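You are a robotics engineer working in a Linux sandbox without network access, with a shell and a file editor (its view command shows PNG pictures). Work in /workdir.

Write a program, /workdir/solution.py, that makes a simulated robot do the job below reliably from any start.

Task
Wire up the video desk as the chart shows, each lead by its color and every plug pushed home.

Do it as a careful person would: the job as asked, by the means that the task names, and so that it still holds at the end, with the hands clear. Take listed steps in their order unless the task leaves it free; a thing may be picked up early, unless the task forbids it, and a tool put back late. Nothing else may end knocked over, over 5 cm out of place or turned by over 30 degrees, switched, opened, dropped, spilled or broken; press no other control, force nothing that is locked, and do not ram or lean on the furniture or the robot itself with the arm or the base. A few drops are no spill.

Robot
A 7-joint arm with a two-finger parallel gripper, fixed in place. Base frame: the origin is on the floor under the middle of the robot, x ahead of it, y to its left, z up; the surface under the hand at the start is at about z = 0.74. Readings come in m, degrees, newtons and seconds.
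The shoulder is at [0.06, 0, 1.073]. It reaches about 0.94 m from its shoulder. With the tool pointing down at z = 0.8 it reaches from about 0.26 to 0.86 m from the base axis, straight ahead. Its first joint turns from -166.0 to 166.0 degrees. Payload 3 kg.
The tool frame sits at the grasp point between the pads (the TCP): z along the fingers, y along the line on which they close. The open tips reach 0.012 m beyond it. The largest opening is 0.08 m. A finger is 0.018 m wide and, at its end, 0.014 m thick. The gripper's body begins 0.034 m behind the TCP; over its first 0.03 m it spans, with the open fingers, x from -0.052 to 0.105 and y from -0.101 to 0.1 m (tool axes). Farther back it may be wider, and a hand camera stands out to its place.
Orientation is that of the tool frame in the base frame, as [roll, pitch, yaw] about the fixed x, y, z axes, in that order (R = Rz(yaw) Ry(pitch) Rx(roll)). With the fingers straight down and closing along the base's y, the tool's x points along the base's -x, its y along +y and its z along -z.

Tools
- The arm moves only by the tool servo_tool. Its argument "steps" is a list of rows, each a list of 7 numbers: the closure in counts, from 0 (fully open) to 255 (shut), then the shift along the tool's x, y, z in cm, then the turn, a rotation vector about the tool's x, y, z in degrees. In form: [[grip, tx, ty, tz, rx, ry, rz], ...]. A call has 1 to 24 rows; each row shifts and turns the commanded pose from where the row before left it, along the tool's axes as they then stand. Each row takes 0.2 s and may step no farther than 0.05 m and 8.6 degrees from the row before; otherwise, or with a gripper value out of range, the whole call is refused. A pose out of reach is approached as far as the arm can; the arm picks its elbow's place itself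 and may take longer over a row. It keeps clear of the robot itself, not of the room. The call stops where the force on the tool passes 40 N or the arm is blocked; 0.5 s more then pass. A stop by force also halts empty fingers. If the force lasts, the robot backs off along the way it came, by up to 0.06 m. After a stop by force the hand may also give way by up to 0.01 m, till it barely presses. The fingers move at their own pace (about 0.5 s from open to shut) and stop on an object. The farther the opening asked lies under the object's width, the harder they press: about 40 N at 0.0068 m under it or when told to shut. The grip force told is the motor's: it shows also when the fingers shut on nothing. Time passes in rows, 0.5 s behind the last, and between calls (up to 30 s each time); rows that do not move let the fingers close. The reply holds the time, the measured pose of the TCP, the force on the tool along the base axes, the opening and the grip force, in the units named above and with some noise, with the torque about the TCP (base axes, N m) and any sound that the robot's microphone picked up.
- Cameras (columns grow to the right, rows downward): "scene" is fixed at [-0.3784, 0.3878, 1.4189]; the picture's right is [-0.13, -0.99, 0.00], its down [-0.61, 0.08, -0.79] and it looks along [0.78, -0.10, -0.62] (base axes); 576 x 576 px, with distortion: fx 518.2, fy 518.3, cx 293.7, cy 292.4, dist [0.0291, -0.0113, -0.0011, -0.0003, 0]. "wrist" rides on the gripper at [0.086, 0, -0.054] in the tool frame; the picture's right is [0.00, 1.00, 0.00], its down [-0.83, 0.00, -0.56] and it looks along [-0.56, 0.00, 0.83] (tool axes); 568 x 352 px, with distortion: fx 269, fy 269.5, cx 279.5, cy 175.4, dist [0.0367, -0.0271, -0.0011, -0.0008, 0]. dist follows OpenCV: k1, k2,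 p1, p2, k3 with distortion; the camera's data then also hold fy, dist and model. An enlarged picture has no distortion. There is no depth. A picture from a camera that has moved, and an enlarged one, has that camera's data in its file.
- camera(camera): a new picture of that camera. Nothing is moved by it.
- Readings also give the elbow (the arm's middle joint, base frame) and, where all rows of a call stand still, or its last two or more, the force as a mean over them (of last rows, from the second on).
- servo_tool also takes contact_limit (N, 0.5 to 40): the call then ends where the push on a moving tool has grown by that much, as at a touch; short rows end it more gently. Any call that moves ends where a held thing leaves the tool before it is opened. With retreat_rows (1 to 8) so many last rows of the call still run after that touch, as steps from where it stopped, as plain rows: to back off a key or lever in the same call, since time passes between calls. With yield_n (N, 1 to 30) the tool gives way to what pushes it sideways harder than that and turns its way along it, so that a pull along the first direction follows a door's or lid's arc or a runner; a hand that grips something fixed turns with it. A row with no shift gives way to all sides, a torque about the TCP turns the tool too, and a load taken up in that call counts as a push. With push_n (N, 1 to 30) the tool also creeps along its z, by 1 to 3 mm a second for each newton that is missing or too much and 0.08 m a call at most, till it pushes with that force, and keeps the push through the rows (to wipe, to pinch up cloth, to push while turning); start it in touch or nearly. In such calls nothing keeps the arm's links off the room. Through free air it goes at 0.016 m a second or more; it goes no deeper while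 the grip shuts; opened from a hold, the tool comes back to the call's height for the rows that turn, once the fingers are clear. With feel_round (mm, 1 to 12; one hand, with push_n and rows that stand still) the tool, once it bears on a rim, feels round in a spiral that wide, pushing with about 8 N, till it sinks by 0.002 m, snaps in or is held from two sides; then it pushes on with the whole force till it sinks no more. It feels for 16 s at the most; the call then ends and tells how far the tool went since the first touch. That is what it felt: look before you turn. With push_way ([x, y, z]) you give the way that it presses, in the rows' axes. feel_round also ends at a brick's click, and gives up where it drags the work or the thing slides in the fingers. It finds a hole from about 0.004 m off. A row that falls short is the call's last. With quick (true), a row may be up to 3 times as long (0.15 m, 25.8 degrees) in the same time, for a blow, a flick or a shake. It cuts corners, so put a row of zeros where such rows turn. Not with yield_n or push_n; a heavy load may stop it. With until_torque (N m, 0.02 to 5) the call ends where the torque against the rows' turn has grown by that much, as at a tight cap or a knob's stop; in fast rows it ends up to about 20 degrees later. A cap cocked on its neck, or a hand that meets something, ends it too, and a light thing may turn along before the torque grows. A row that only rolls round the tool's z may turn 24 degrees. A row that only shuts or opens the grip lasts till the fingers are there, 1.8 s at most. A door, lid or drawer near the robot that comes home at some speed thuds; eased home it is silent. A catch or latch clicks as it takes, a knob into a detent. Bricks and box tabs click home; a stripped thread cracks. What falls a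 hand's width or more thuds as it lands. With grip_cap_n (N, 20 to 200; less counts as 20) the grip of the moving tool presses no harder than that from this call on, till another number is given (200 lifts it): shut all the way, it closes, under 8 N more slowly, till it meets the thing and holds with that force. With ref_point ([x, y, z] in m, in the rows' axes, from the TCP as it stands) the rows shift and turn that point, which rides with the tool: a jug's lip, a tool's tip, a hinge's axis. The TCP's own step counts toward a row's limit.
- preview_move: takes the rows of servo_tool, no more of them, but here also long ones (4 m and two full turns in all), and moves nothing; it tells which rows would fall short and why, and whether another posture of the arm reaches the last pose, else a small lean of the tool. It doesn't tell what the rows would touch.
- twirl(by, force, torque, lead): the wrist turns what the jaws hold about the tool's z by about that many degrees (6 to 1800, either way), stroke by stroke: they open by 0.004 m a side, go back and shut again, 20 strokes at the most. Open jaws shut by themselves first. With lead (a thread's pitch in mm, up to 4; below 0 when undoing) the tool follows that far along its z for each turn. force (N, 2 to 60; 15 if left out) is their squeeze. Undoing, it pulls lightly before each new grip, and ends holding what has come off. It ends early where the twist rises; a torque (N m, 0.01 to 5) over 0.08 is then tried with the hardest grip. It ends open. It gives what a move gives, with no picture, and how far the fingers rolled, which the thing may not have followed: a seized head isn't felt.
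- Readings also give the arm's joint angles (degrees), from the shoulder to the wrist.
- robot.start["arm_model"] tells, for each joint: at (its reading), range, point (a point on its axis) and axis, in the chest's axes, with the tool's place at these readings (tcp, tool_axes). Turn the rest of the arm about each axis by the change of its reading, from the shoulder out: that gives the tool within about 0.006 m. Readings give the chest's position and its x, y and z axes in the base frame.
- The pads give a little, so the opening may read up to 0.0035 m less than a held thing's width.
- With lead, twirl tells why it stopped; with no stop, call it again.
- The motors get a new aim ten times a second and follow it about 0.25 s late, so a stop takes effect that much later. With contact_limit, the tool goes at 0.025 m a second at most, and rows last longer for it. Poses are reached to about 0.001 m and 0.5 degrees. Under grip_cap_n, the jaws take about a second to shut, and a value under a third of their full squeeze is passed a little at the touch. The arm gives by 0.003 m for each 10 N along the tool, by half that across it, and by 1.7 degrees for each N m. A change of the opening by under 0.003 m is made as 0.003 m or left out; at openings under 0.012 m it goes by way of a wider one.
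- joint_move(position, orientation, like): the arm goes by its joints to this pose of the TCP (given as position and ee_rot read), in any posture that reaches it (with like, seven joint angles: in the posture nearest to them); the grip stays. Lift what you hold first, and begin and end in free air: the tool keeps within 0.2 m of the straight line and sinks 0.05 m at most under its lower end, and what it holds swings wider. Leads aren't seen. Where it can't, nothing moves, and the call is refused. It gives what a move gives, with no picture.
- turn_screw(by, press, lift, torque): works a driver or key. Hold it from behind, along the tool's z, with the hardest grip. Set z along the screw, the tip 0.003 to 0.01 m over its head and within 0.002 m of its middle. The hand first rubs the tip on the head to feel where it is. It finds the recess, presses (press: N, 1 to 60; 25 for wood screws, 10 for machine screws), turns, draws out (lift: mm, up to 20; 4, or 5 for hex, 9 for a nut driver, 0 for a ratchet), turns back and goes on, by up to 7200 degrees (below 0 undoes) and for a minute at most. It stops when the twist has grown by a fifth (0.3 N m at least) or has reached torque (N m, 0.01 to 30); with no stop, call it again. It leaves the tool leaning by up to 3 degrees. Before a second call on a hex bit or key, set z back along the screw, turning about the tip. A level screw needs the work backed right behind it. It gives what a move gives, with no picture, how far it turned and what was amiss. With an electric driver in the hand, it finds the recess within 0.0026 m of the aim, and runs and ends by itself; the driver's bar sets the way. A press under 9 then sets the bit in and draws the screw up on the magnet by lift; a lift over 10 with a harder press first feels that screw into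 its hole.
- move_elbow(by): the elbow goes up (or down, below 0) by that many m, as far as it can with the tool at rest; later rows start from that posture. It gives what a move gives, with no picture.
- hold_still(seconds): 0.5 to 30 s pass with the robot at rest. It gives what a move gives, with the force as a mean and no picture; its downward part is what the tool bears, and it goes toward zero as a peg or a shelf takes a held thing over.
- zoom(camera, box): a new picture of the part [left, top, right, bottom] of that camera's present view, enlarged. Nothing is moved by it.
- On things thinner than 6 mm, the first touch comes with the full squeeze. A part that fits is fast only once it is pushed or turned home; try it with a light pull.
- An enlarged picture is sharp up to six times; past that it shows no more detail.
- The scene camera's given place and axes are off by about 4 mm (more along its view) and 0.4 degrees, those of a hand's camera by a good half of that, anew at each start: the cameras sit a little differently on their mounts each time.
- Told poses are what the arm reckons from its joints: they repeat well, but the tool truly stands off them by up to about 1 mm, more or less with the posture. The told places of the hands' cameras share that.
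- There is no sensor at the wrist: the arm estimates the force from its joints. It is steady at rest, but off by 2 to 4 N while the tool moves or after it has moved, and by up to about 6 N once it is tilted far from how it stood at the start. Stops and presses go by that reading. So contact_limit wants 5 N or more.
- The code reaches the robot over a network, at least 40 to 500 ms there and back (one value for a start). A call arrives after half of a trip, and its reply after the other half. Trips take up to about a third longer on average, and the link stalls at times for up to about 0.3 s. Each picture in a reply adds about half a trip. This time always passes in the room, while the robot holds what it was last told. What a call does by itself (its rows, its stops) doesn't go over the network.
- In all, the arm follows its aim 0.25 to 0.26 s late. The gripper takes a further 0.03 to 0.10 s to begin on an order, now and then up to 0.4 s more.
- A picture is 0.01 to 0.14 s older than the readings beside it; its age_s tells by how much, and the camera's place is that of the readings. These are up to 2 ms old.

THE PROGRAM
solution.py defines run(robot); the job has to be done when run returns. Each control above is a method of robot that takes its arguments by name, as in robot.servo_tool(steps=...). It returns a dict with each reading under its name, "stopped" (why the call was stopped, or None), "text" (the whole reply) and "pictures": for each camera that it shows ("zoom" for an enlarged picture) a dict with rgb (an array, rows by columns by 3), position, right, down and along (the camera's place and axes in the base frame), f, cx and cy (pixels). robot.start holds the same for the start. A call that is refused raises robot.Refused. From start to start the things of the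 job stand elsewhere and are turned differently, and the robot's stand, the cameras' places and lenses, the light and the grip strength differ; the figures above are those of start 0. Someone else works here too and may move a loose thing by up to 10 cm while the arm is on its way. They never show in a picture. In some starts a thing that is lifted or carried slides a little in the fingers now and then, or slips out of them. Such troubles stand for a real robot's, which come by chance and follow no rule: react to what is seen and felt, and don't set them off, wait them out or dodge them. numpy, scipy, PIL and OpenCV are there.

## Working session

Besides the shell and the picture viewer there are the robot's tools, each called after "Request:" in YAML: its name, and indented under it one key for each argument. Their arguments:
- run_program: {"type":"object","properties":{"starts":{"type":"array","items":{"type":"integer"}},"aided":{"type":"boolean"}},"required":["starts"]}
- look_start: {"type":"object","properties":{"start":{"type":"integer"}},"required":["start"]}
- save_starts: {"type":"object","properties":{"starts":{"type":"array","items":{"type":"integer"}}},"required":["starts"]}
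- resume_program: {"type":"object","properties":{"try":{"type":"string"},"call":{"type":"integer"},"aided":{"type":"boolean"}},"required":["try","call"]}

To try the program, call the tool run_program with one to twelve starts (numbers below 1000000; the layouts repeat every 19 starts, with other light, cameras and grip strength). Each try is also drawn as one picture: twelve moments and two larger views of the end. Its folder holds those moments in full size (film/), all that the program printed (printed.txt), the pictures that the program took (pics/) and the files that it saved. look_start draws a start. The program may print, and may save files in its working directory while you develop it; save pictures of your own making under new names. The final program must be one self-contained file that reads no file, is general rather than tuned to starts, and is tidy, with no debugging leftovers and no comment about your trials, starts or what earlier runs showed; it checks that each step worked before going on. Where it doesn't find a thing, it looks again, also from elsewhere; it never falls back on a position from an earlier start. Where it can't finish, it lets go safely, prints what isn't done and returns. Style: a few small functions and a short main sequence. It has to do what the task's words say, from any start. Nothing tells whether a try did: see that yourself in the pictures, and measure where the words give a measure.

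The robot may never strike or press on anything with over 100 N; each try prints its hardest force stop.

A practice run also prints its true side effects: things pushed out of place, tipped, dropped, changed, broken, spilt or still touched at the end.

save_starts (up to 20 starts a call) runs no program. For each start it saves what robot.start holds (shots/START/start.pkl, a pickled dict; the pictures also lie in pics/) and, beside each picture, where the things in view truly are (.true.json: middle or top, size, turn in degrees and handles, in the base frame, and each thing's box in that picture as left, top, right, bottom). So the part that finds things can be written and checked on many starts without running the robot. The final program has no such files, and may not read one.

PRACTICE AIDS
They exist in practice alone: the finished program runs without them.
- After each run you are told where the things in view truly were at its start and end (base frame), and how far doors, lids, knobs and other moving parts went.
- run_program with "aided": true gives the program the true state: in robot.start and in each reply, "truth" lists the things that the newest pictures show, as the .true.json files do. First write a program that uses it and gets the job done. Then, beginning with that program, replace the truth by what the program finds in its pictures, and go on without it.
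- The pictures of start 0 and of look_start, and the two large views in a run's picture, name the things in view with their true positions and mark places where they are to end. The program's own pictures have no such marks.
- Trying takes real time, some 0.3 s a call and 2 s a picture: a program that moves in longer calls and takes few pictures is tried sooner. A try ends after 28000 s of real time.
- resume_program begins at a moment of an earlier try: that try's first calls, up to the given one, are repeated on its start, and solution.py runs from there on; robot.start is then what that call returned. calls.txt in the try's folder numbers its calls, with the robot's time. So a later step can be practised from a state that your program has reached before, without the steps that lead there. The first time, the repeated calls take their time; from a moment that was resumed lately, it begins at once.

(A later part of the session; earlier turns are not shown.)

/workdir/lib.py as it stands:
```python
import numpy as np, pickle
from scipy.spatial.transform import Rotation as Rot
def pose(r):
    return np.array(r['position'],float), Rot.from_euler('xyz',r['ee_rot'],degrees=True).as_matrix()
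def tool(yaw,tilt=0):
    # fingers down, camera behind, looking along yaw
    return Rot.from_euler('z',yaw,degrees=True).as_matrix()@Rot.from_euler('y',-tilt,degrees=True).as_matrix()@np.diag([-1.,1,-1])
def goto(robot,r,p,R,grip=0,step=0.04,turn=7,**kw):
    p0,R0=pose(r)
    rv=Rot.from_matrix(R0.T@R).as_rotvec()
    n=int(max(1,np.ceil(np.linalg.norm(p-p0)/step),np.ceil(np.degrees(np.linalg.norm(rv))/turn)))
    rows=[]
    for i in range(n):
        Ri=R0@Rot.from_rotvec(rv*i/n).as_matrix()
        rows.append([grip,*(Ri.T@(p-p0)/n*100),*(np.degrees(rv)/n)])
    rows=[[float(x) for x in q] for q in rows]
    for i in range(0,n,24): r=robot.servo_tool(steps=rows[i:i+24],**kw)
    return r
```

View /workdir/runs/002_start9/pics/000_scene.png

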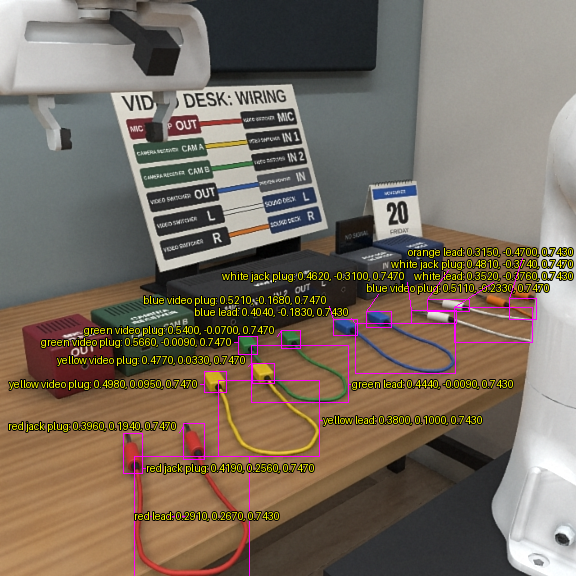

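Request:
run_program:
  starts: [9]
  aided: true

```text
start 9: the program ran to its end; ended at 4 s after 7 calls; force stops 0; side effects: none; picture: runs/003_start9/film.png
truly, at the start (base frame, m): red lead middle [0.291, 0.267, 0.743]; red jack plug middle [0.419, 0.256, 0.747], turned -110.0 degrees; red jack plug middle [0.396, 0.194, 0.747], turned -110.0 degrees; yellow lead middle [0.38, 0.1, 0.743]; yellow video plug middle [0.498, 0.095, 0.747], turned -109.0 degrees; yellow video plug middle [0.477, 0.033, 0.747], turned -109.0 degrees; green lead middle [0.444, -0.009, 0.743]; green video plug middle [0.566, -0.009, 0.747], turned -112.0 degrees; green video plug middle [0.54, -0.07, 0.747], turned -112.0 degrees; blue lead middle [0.404, -0.183, 0.743]; blue video plug middle [0.521, -0.168, 0.747], turned -99.0 degrees; blue video plug middle [0.511, -0.233, 0.747], turned -99.0 degrees; white lead middle [0.352, -0.376, 0.743]; white jack plug middle [0.462, -0.31, 0.747], turned -74.0 degrees; white jack plug middle [0.481, -0.374, 0.747], turned -74.0 degrees; orange lead middle [0.315, -0.47, 0.743]
truly, at the end (base frame, m): red lead middle [0.291, 0.267, 0.743]; red jack plug middle [0.419, 0.256, 0.747], turned -110.0 degrees; red jack plug middle [0.396, 0.194, 0.747], turned -110.0 degrees; yellow lead middle [0.38, 0.1, 0.743]; yellow video plug middle [0.498, 0.095, 0.747], turned -109.0 degrees; yellow video plug middle [0.477, 0.033, 0.747], turned -109.0 degrees; green lead middle [0.444, -0.009, 0.743]; green video plug middle [0.566, -0.009, 0.747], turned -112.0 degrees; green video plug middle [0.54, -0.07, 0.747], turned -112.0 degrees; blue lead middle [0.404, -0.183, 0.743]; blue video plug middle [0.521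, -0.168, 0.747], turned -99.0 degrees; blue video plug middle [0.511, -0.233, 0.747], turned -99.0 degrees; white lead middle [0.352, -0.376, 0.743]; white jack plug middle [0.462, -0.31, 0.747], turned -74.0 degrees; white jack plug middle [0.481, -0.374, 0.747], turned -74.0 degrees; orange lead middle [0.315, -0.47, 0.743]
.743], 'corners': [[0.222, 0.264, 0.741], [0.363, 0.206, 0.747], [0.386, 0.268, 0.747], [0.247, 0.316, 0.742]], 'top_z': 0.747}
{'name': 'red jack plug', 'centre': [0.419, 0.256, 0.747], 'size': [0.015, 0.015, 0.074], 'yaw': -110.0, 'tilt': 90, 'foot_top_z': [0.74, 0.755]}
{'name': 'red jack plug', 'centre': [0.396, 0.194, 0.747], 'size': [0.015, 0.015, 0.074], 'yaw': -110.0, 'tilt': 90, 'foot_top_z': [0.74, 0.755]}
{'name': 'yellow lead', 'centre': [0.38, 0.1, 0.743], 'corners': [[0.311, 0.095, 0.742], [0.454, 0.04, 0.747], [0.475, 0.103, 0.747], [0.336, 0.148, 0.742]], 'top_z': 0.747}
{'name': 'yellow video plug', 'centre': [0.498, 0.095, 0.747], 'size': [0.021, 0.015, 0.053], 'yaw': -109.0, 'tilt': 90, 'foot_top_z': [0.74, 0.755]}
{'name': 'yellow video plug', 'centre': [0.477, 0.033, 0.747], 'size': [0.021, 0.015, 0.053], 'yaw': -109.0, 'tilt': 90, 'foot_top_z': [0.74, 0.755]}
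{'name': 'green lead', 'centre': [0.444, -0.009, 0.743], 'corners': [[0.374, -0.019, 0.742], [0.518, -0.061, 0.747], [0.543, 0.0, 0.747], [0.392, 0.032, 0.742]], 'top_z': 0.747}
{'name': 'green video plug', 'centre': [0.566, -0.009, 0.747], 'size': [0.021, 0.015, 0.053], 'yaw': -112.0, 'tilt': 90, 'foot_top_z': [0.74, 0.755]}
{'name': 'green video plug', 'centre': [0.54, -0.07, 0.747], 'size': [0.021, 0.015, 0.053], 'yaw': -112.0, 'tilt': 90, 'foot_top_z': [0.74, 0.755]}
{'name': 'blue lead', 'centre': [0.404, -0.183, 0.743], 'corners': [[0.34, -0.199, 0.742], [0.487, -0.23, 0.747], [0.497, -0.164, 0.747], [0.346, -0.146, 0.742]], 'top_z': 0.747}
{'name': 'blue video plug', 'centre': [0.521, -0.168, 0.747], 'size': [0.021, 0.015, 0.053], 'yaw': -99.0, 'tilt': 90, 'foot_top_z': [0.74, 0.755]}
{'name': 'blue video plug', 'centre': [0.511, -0.233, 0.747], 'size': [0.021, 0.015, 0.053], 'yaw': -99.0, 'tilt': 90, 'foot_top_z': [0.74, 0.755]}
{'name': 'white lead', 'centre': [0.352, -0.376, 0.743], 'corners': [[0.287, -0.362, 0.742], [0.3, -0.419, 0.742], [0.447, -0.383, 0.747], [0.429, -0.32, 0.747]], 'top_z': 0.747}
{'name': 'white jack plug', 'centre': [0.462, -0.31, 0.747], 'size': [0.015, 0.015, 0.074], 'yaw': -74.0, 'tilt': 90, 'foot_top_z': [0.74, 0.755]}
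{'name': 'white jack plug', 'centre': [0.481, -0.374, 0.747], 'size': [0.015, 0.015, 0.074], 'yaw': -74.0, 'tilt': 90, 'foot_top_z': [0.74, 0.755]}
{'name': 'orange lead', 'centre': [0.315, -0.47, 0.743], 'corners': [[0.249, -0.492, 0.742], [0.401, -0.51, 0.747], [0.407, -0.445, 0.747], [0.261, -0.435, 0.742]], 'top_z': 0.747}
```

```bash
cd /workdir; ls runs/003_start9 runs/003_start9/pics; cat runs/003_start9/calls.txt | cut -c1-200; grep -v "^{'name" runs/003_start9/printed.txt | cut -c1-900
```

```text
runs/003_start9:
calls.txt
film
film.png
pics
printed.txt
solution.py

runs/003_start9/pics:
000_scene.json
000_scene.png
000_wrist.json
000_wrist.png
002_wrist.json
002_wrist.png
003_zoom.json
003_zoom.png
005_wrist.json
005_wrist.png
006_zoom.json
006_zoom.png
007_zoom.json
007_zoom.png
1 2.2 s servo_tool
2 2.3 s camera
3 2.4 s zoom
4 3.9 s servo_tool
5 4.0 s camera
6 4.2 s zoom
7 4.3 s zoom
t: 2.2
position: [0.5504, -0.0005, 0.9492]
ee_rot: [-180.0, -0.2, 170.2]
contact_force: [-0.3, -1.6, 0.2]
torque: [0.28, 0.05, 0.03]
opening: 0.0801
grip_force: 0.1
joint angles: [17.1, 0.6, -17.2, 137.7, 0.3, 42.0, 9.5]
elbow: [0.1459, 0.0009, 1.3881]
joints allow a turn about the tool's z of: [100.0, -210.0]
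chest position: [0.0, 0.0001, 1.073]
chest axes: [[1.0, -0.0001, 0.0001], [0.0001, 1.0, 0.0], [-0.0001, 0.0, 1.0]] dict_keys([])
taken dict_keys(['stopped', 'text', 'taken', 'truth', 'pictures'])
2.85 times; it has an f, cx and cy of its own {'position': array([0.466, 0.014, 1.004]), 'right': array([ 0.1702,  0.9854, -0.0024]), 'down': array([ 0.8172, -0.1399,  0.5592]), 'along': array([ 0.5508, -0.0971, -0.829 ]), 'f': 766.2, 'cx': 271.0, 'cy': 269.7, 'age_s': 0.038} (351, 568, 3)
(576, 576, 3)
```

View /workdir/runs/003_start9/pics/002_wrist.png

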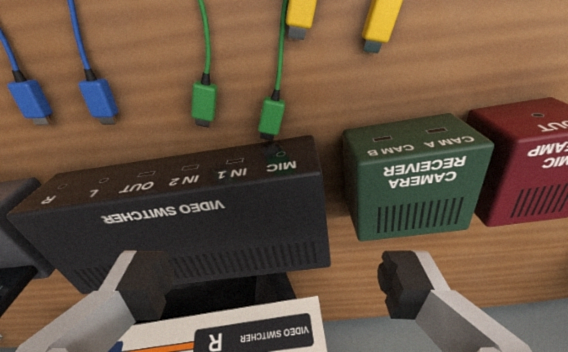

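View /workdir/runs/003_start9/pics/003_zoom.png

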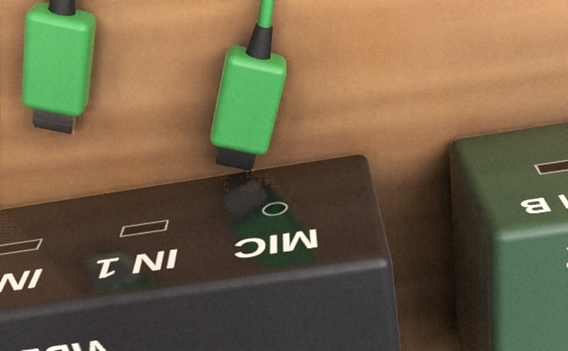

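View /workdir/runs/003_start9/pics/005_wrist.png

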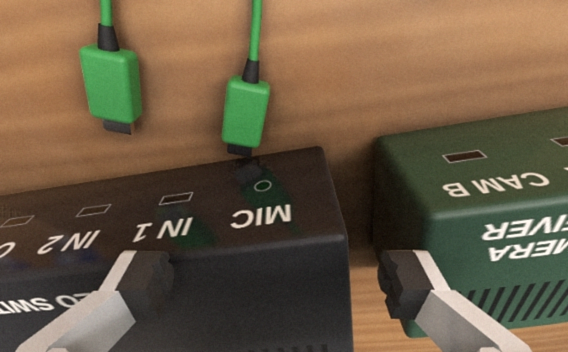

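View /workdir/runs/003_start9/pics/006_zoom.png

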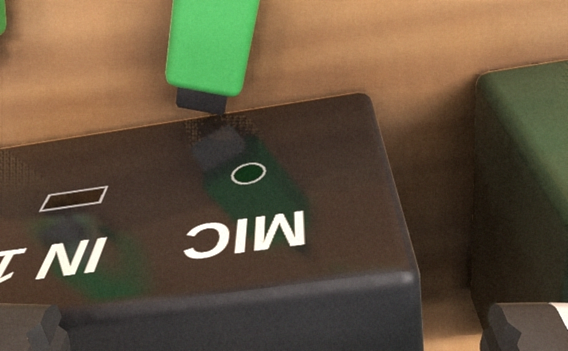

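View /workdir/runs/003_start9/pics/007_zoom.png

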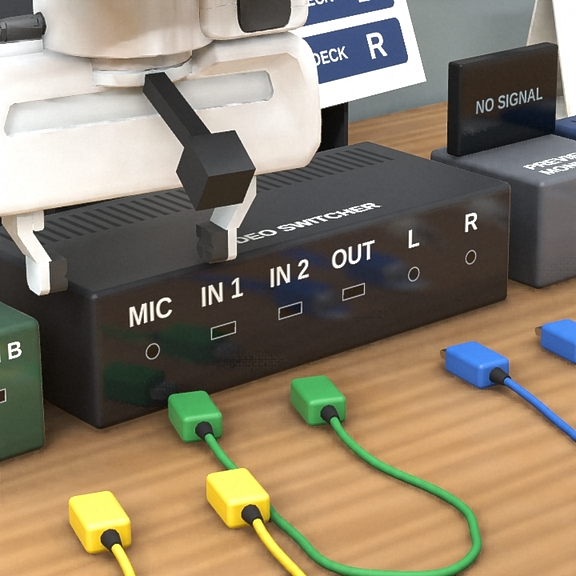

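View /workdir/runs/003_start9/film.png

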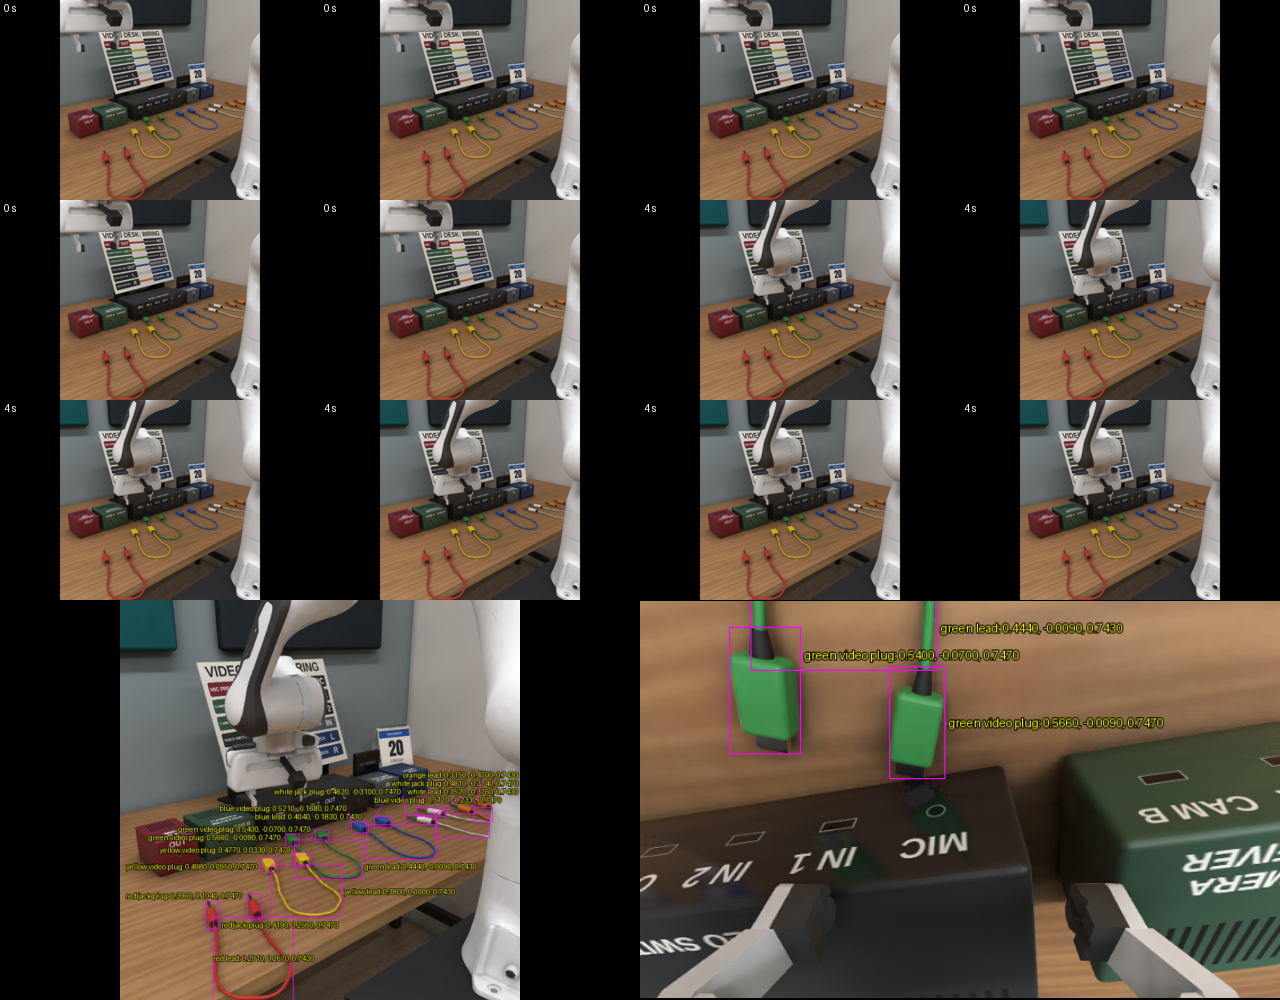

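```bash
cd /workdir; cat > cam.py <<'EOF'
import numpy as np, cv2, json, pickle
from PIL import Image
def load(path):
    d=json.load(open(path.replace('.png','.json'))); d={k:(np.array(v) if isinstance(v,list) else v) for k,v in d.items()}
    d['rgb']=np.array(Image.open(path).convert('RGB')); return d
def axes(c):
    R=np.array([c['right'],c['down'],c['along']],float); u,_,vt=np.linalg.svd(R); return u@vt
def project(c,P):
    q=(np.asarray(P,float)-c['position'])@axes(c).T
    x=q[...,0]/q[...,2]; y=q[...,1]/q[...,2]
    if 'dist' in c:
        k1,k2,p1,p2,k3=c['dist']; r2=np.minimum(x*x+y*y,2.0); g=1+k1*r2+k2*r2**2+k3*r2**3
        x,y=x*g+2*p1*x*y+p2*(r2+2*x*x), y*g+p1*(r2+2*y*y)+2*p2*x*y
    uv=np.stack([c['f']*x+c['cx'],c.get('fy',c['f'])*y+c['cy']],-1)
    uv[q[...,2]<=0]=-1e4
    return uv
def ray(c,uv):
    uv=np.asarray(uv,float).reshape(-1,1,2)
    K=np.array([[c['f'],0,c['cx']],[0,c.get('fy',c['f']),c['cy']],[0,0,1]])
    xy=cv2.undistortPoints(uv,K,np.array(c.get('dist',np.zeros(5)),float)).reshape(-1,2)
    return np.c_[xy,np.ones(len(xy))]@axes(c)
def onz(c,uv,z):
    d=ray(c,uv); return c['position']+d*((z-c['position'][2])/d[:,2:3])
def tri(obs):
    A=np.zeros((3,3));b=np.zeros(3)
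    for c,uv in obs:
        d=ray(c,uv)[0]; d/=np.linalg.norm(d); M=np.eye(3)-np.outer(d,d); A+=M; b+=M@c['position']
    return np.linalg.solve(A,b)
def warp(c,o,ex,ey,w,h):
    u,v=np.meshgrid(np.arange(w),np.arange(h))
    P=np.asarray(o)+u[...,None]*np.asarray(ex)+v[...,None]*np.asarray(ey)
    m=project(c,P).astype(np.float32)
    return cv2.remap(c['rgb'],m[...,0],m[...,1],cv2.INTER_LINEAR)
EOF
python3 -c "
from cam import *
d='runs/003_start9/pics/'
a=load(d+'003_zoom.png');b=load(d+'006_zoom.png');s=load(d+'007_zoom.png')
print('MIC',tri([(a,(274,209)),(b,(248,173)),(s,(152,351))]))
print('IN1',tri([(a,(145,228)),(b,(74,199)),(s,(223,330))]))
print('corner top',tri([(a,(388,262)),(b,(412,274)),(s,(92,296))]))
print('corner bot',tri([(a,(364,156)),(b,(367,94)),(s,(97,428))]))
ims=[]
for i in range(19):
    d=pickle.load(open(f'shots/{i}/start.pkl','rb'))
    ims.append(warp(d['pictures']['scene'],[1.0,1.0,0.80],[0,-0.004,0],[-0.004,0,0],450,280))
ims.append(ims[0]*0)
Image.fromarray(np.vstack([np.hstack(ims[4*r:4*r+4]) for r in range(5)])).save('tmp/top.png')
"
```

```text
MIC [ 0.59587596 -0.00947565  0.76918474]
IN1 [ 0.59711548 -0.05751351  0.76764288]
corner top [0.5967099  0.02537317 0.80907444]
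corner bot [0.59701619 0.02559314 0.73597168]
```

View /workdir/tmp/top.png

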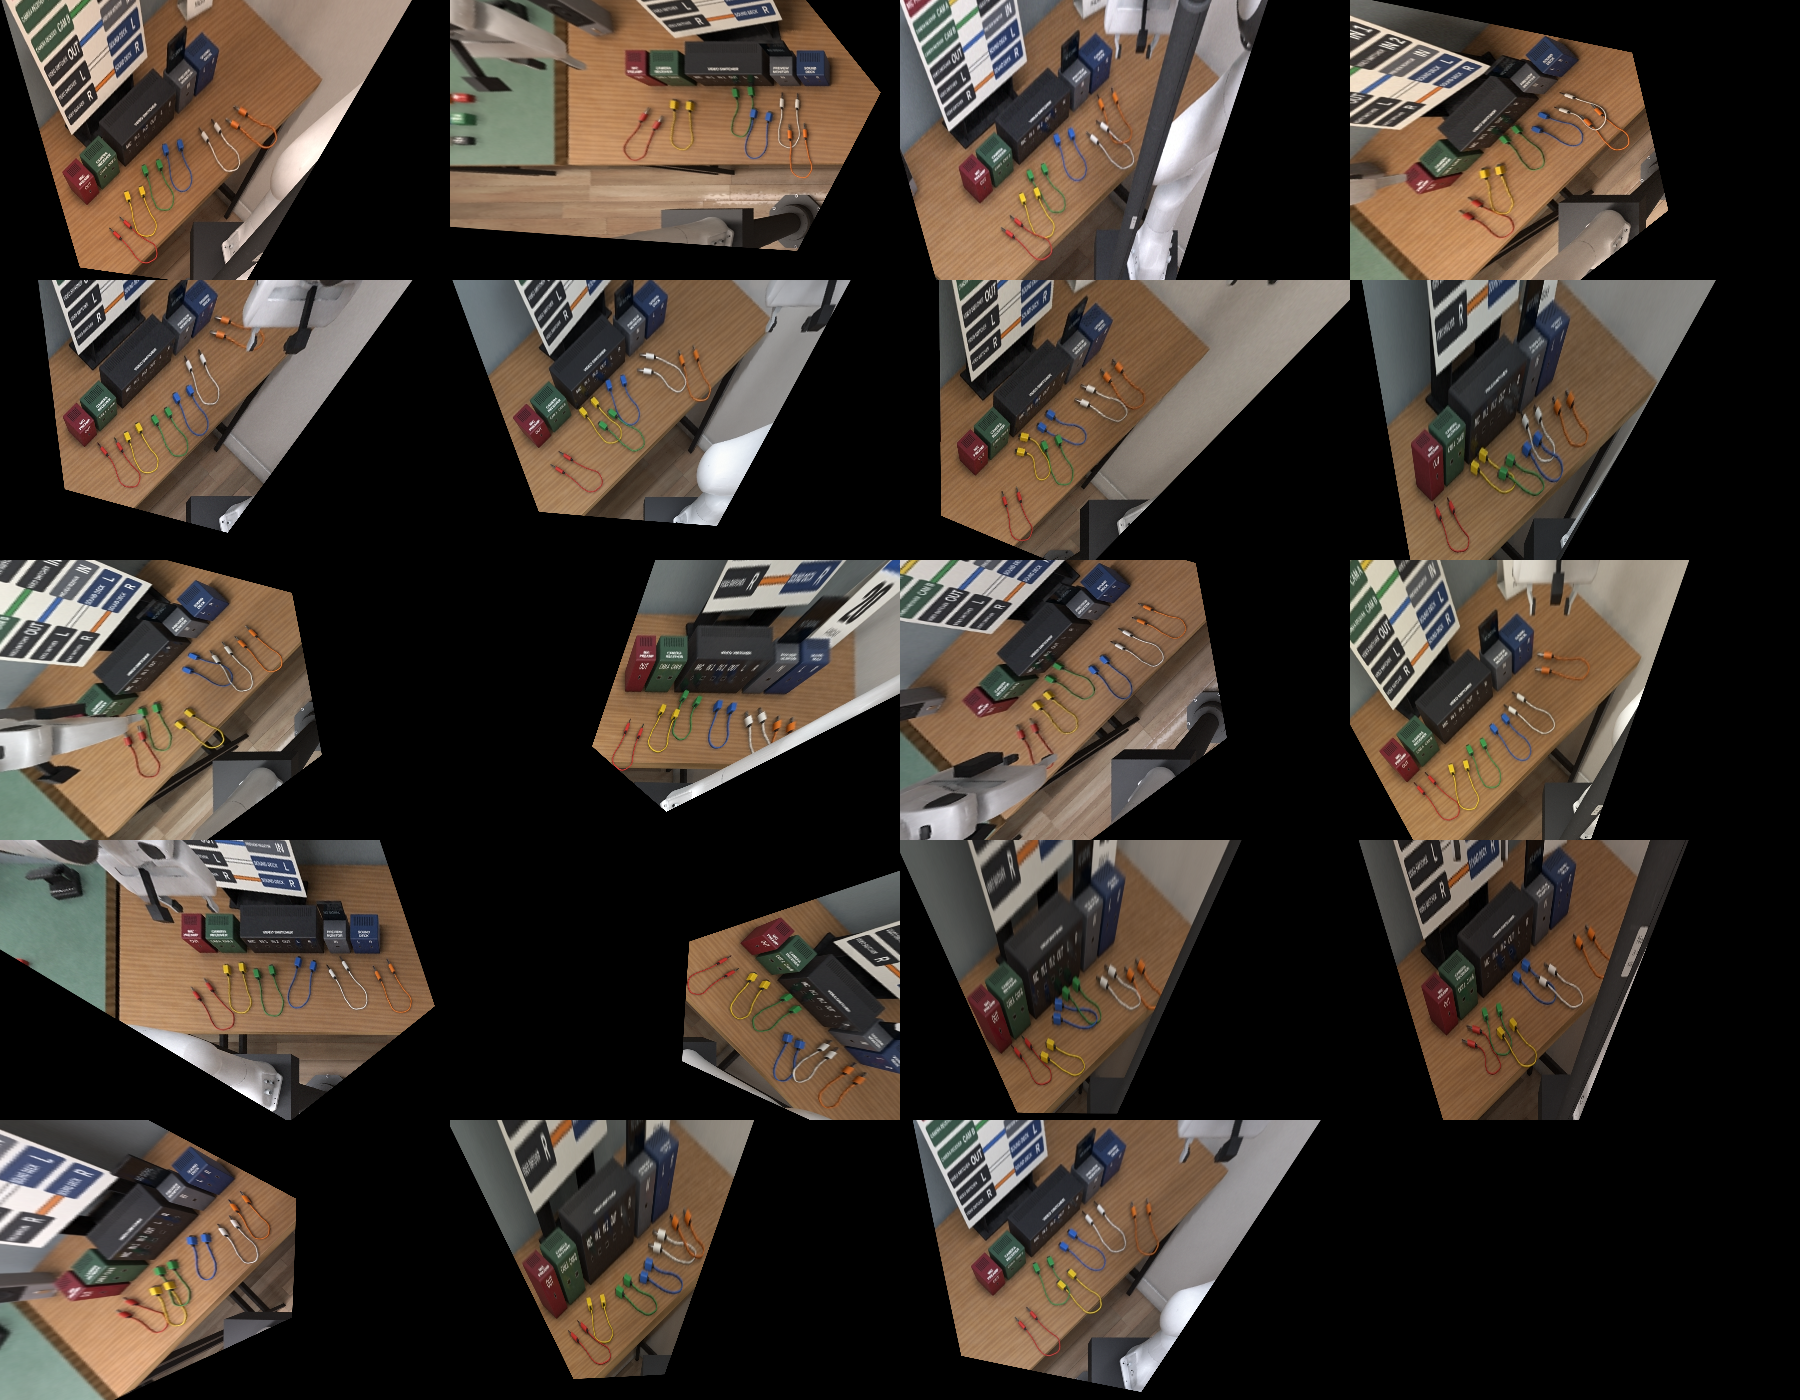

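```bash
cd /workdir; cat lib.py > solution.py; cat >> solution.py <<'EOF'
CAM=np.array([0.086,0,-0.054]); ALONG=np.array([-0.5623,0,0.827])
def view(robot,r,target,yaw,tilt,dist,grip=0):
    R=tool(yaw,tilt); p=np.array(target)-R@ALONG*dist-R@CAM
    r=goto(robot,r,p,R,grip); r=robot.hold_still(seconds=0.5)
    print(np.round(p,3),r['position'],r['stopped'])
    return r
def run(robot):
    r=robot.start
    # side view of the hand
    sc=r['pictures']['scene']; p=np.array([0.42,0.12,0.93]); d=p-sc['position']; d/=np.linalg.norm(d)
    z=np.array([0,0,-1.]); z-=d*(z@d); z/=np.linalg.norm(z); R=np.c_[np.cross(d,z),d,z]
    r=goto(robot,r,p,R); r=robot.hold_still(seconds=0.5); print(r['text'])
    q=p+[0,0,0.05]-sc['position']; u=sc['cx']+sc['f']*(q@sc['right'])/(q@sc['along']); v=sc['cy']+sc['f']*(q@sc['down'])/(q@sc['along'])
    robot.zoom(camera='scene',box=[int(u-110),int(v-110),int(u+110),int(v+110)])
    for y in [0.22,0.11,-0.05,-0.2,-0.34,-0.46]:
        for yaw,tilt,dist in [(-15,30,0.19),(15,10,0.22)]:
            r=view(robot,r,[0.6,y,0.775],yaw,tilt,dist)
            robot.zoom(camera='wrist',box=[130,83,430,269])
    for t,yaw in [([0.498,0.095,0.747],-19),([0.419,0.256,0.747],-20)]:
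        r=view(robot,r,t,yaw,-34,0.13)
        robot.zoom(camera='wrist',box=[130,83,430,269])
        r=view(robot,r,t,yaw+90,15,0.15)
        robot.zoom(camera='wrist',box=[190,120,370,232])
EOF
```

```text
(no output)
```

Request:
run_program:
  starts: [9]

```text
start 9: the program ran to its end; ended at 65 s after 51 calls; force stops 1, the hardest at 40 N; side effects: none; picture: runs/004_start9/film.png
truly, at the start (base frame, m): red lead middle [0.291, 0.267, 0.743]; red jack plug middle [0.419, 0.256, 0.747], turned -110.0 degrees; red jack plug middle [0.396, 0.194, 0.747], turned -110.0 degrees; yellow lead middle [0.38, 0.1, 0.743]; yellow video plug middle [0.498, 0.095, 0.747], turned -109.0 degrees; yellow video plug middle [0.477, 0.033, 0.747], turned -109.0 degrees; green lead middle [0.444, -0.009, 0.743]; green video plug middle [0.566, -0.009, 0.747], turned -112.0 degrees; green video plug middle [0.54, -0.07, 0.747], turned -112.0 degrees; blue lead middle [0.404, -0.183, 0.743]; blue video plug middle [0.521, -0.168, 0.747], turned -99.0 degrees; blue video plug middle [0.511, -0.233, 0.747], turned -99.0 degrees; white lead middle [0.352, -0.376, 0.743]; white jack plug middle [0.462, -0.31, 0.747], turned -74.0 degrees; white jack plug middle [0.481, -0.374, 0.747], turned -74.0 degrees; orange lead middle [0.315, -0.47, 0.743]
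truly, at the end (base frame, m): red lead middle [0.291, 0.267, 0.743]; red jack plug middle [0.419, 0.256, 0.747], turned -110.0 degrees; red jack plug middle [0.396, 0.194, 0.747], turned -110.0 degrees; yellow lead middle [0.38, 0.1, 0.743]; yellow video plug middle [0.498, 0.095, 0.747], turned -109.0 degrees; yellow video plug middle [0.477, 0.033, 0.747], turned -109.0 degrees; green lead middle [0.444, -0.009, 0.743]; green video plug middle [0.566, -0.009, 0.747], turned -112.0 degrees; green video plug middle [0.54, -0.07, 0.747], turned -112.0 degrees; blue lead middle [0.404, -0.183, 0.743]; blue video plug middle [0.521, -0.168, 0.747], turned -99.0 degrees; blue video plug middle [0.511, -0.233, 0.747], turned -99.0 degrees; white lead middle [0.352, -0.376, 0.743]; white jack plug middle [0.462, -0.31, 0.747], turned -74.0 degrees; white jack plug middle [0.481, -0.374, 0.747], turned -74.0 degrees; orange lead middle [0.315, -0.47, 0.743]
t: 5.4
position: [0.42, 0.12, 0.9302]
ee_rot: [-163.3, 0.1, 54.7]
contact_force: [-1.0, 0.1, 0.2]
mean force: [-1.04, 0.21, 0.28]
torque: [0.14, 0.1, -0.09]
opening: 0.0801
grip_force: 0.1
joint angles: [-32.8, -13.5, 47.5, 150.2, 27.8, 54.2, 118.8]
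elbow: [0.0761, 0.0622, 1.3929]
chest position: [0.0, 0.0001, 1.073]
chest axes: [[1.0, 0.0, 0.0], [0.0, 1.0, 0.0], [0.0, 0.0, 1.0]]
[0.533 0.238 0.854] [0.5326, 0.2382, 0.8536] None
[0.543 0.205 0.894] [0.5427, 0.2048, 0.8947] None
[0.533 0.128 0.854] [0.5332, 0.1283, 0.854] None
[0.543 0.095 0.894] [0.5423, 0.0939, 0.8948] None
[ 0.533 -0.032  0.854] [0.5335, -0.0316, 0.8534] None
[ 0.543 -0.065  0.894] [0.5422, -0.0658, 0.8947] None
[ 0.533 -0.182  0.854] [0.5324, -0.1815, 0.8545] None
[ 0.543 -0.215  0.894] [0.5427, -0.2152, 0.8943] None
[ 0.533 -0.322  0.854] [0.5326, -0.3221, 0.853] None
[ 0.543 -0.355  0.894] [0.5424, -0.3553, 0.8949] None
[ 0.533 -0.442  0.854] [0.5332, -0.4421, 0.8543] None
[ 0.543 -0.475  0.894] [0.5423, -0.4754, 0.8938] None
[0.536 0.082 0.784] [0.5381, -0.003, 0.7993] None
[0.493 0.079 0.815] [0.4926, 0.0795, 0.8153] None
[0.457 0.242 0.784] [0.4572, 0.2422, 0.7841] None
[0.413 0.24  0.815] [0.4128, 0.241, 0.8148] None
```

```bash
cd /workdir; ls runs; ls runs/004_start9/pics/*.png
```

```text
002_start9
003_start9
004_start9
runs/004_start9/pics/000_scene.png
runs/004_start9/pics/000_wrist.png
runs/004_start9/pics/004_zoom.png
runs/004_start9/pics/008_zoom.png
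runs/004_start9/pics/011_zoom.png
runs/004_start9/pics/015_zoom.png
runs/004_start9/pics/018_zoom.png
runs/004_start9/pics/022_zoom.png
runs/004_start9/pics/025_zoom.png
runs/004_start9/pics/029_zoom.png
runs/004_start9/pics/032_zoom.png
runs/004_start9/pics/036_zoom.png
runs/004_start9/pics/039_zoom.png
runs/004_start9/pics/043_zoom.png
runs/004_start9/pics/046_zoom.png
runs/004_start9/pics/050_zoom.png
runs/004_start9/pics/054_zoom.png
runs/004_start9/pics/057_zoom.png
runs/004_start9/pics/061_zoom.png
```

```bash
cd /workdir; cat > mont.py <<'EOF'
import sys,numpy as np
from PIL import Image,ImageDraw
def mont(files,out,cols=3,scale=1.0,rot=False):
    ims=[Image.open(f).convert('RGB') for f in files]
    w=int(max(i.width for i in ims)*scale);h=int(max(i.height for i in ims)*scale)
    M=Image.new('RGB',(w*cols,h*((len(ims)+cols-1)//cols)))
    for k,(i,f) in enumerate(zip(ims,files)):
        if scale!=1: i=i.resize((int(i.width*scale),int(i.height*scale)),Image.LANCZOS)
        if rot: i=i.rotate(180)
        ImageDraw.Draw(i).text((2,2),f.split('/')[-1],fill=(255,255,0))
        M.paste(i,(w*(k%cols),h*(k//cols)))
    M.save(out)
if __name__=='__main__':
    mont(sys.argv[4:],sys.argv[1],int(sys.argv[2]),abs(float(sys.argv[3])),float(sys.argv[3])<0)
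EOF
p=runs/004_start9/pics; python3 mont.py tmp/a.png 3 -1 $p/0{08,11,15,18,22,25,29,32,36,39,43,46}_zoom.png; python3 mont.py tmp/b.png 2 1 $p/0{04,54,57,61}_zoom.png
```

```text
(no output)
```

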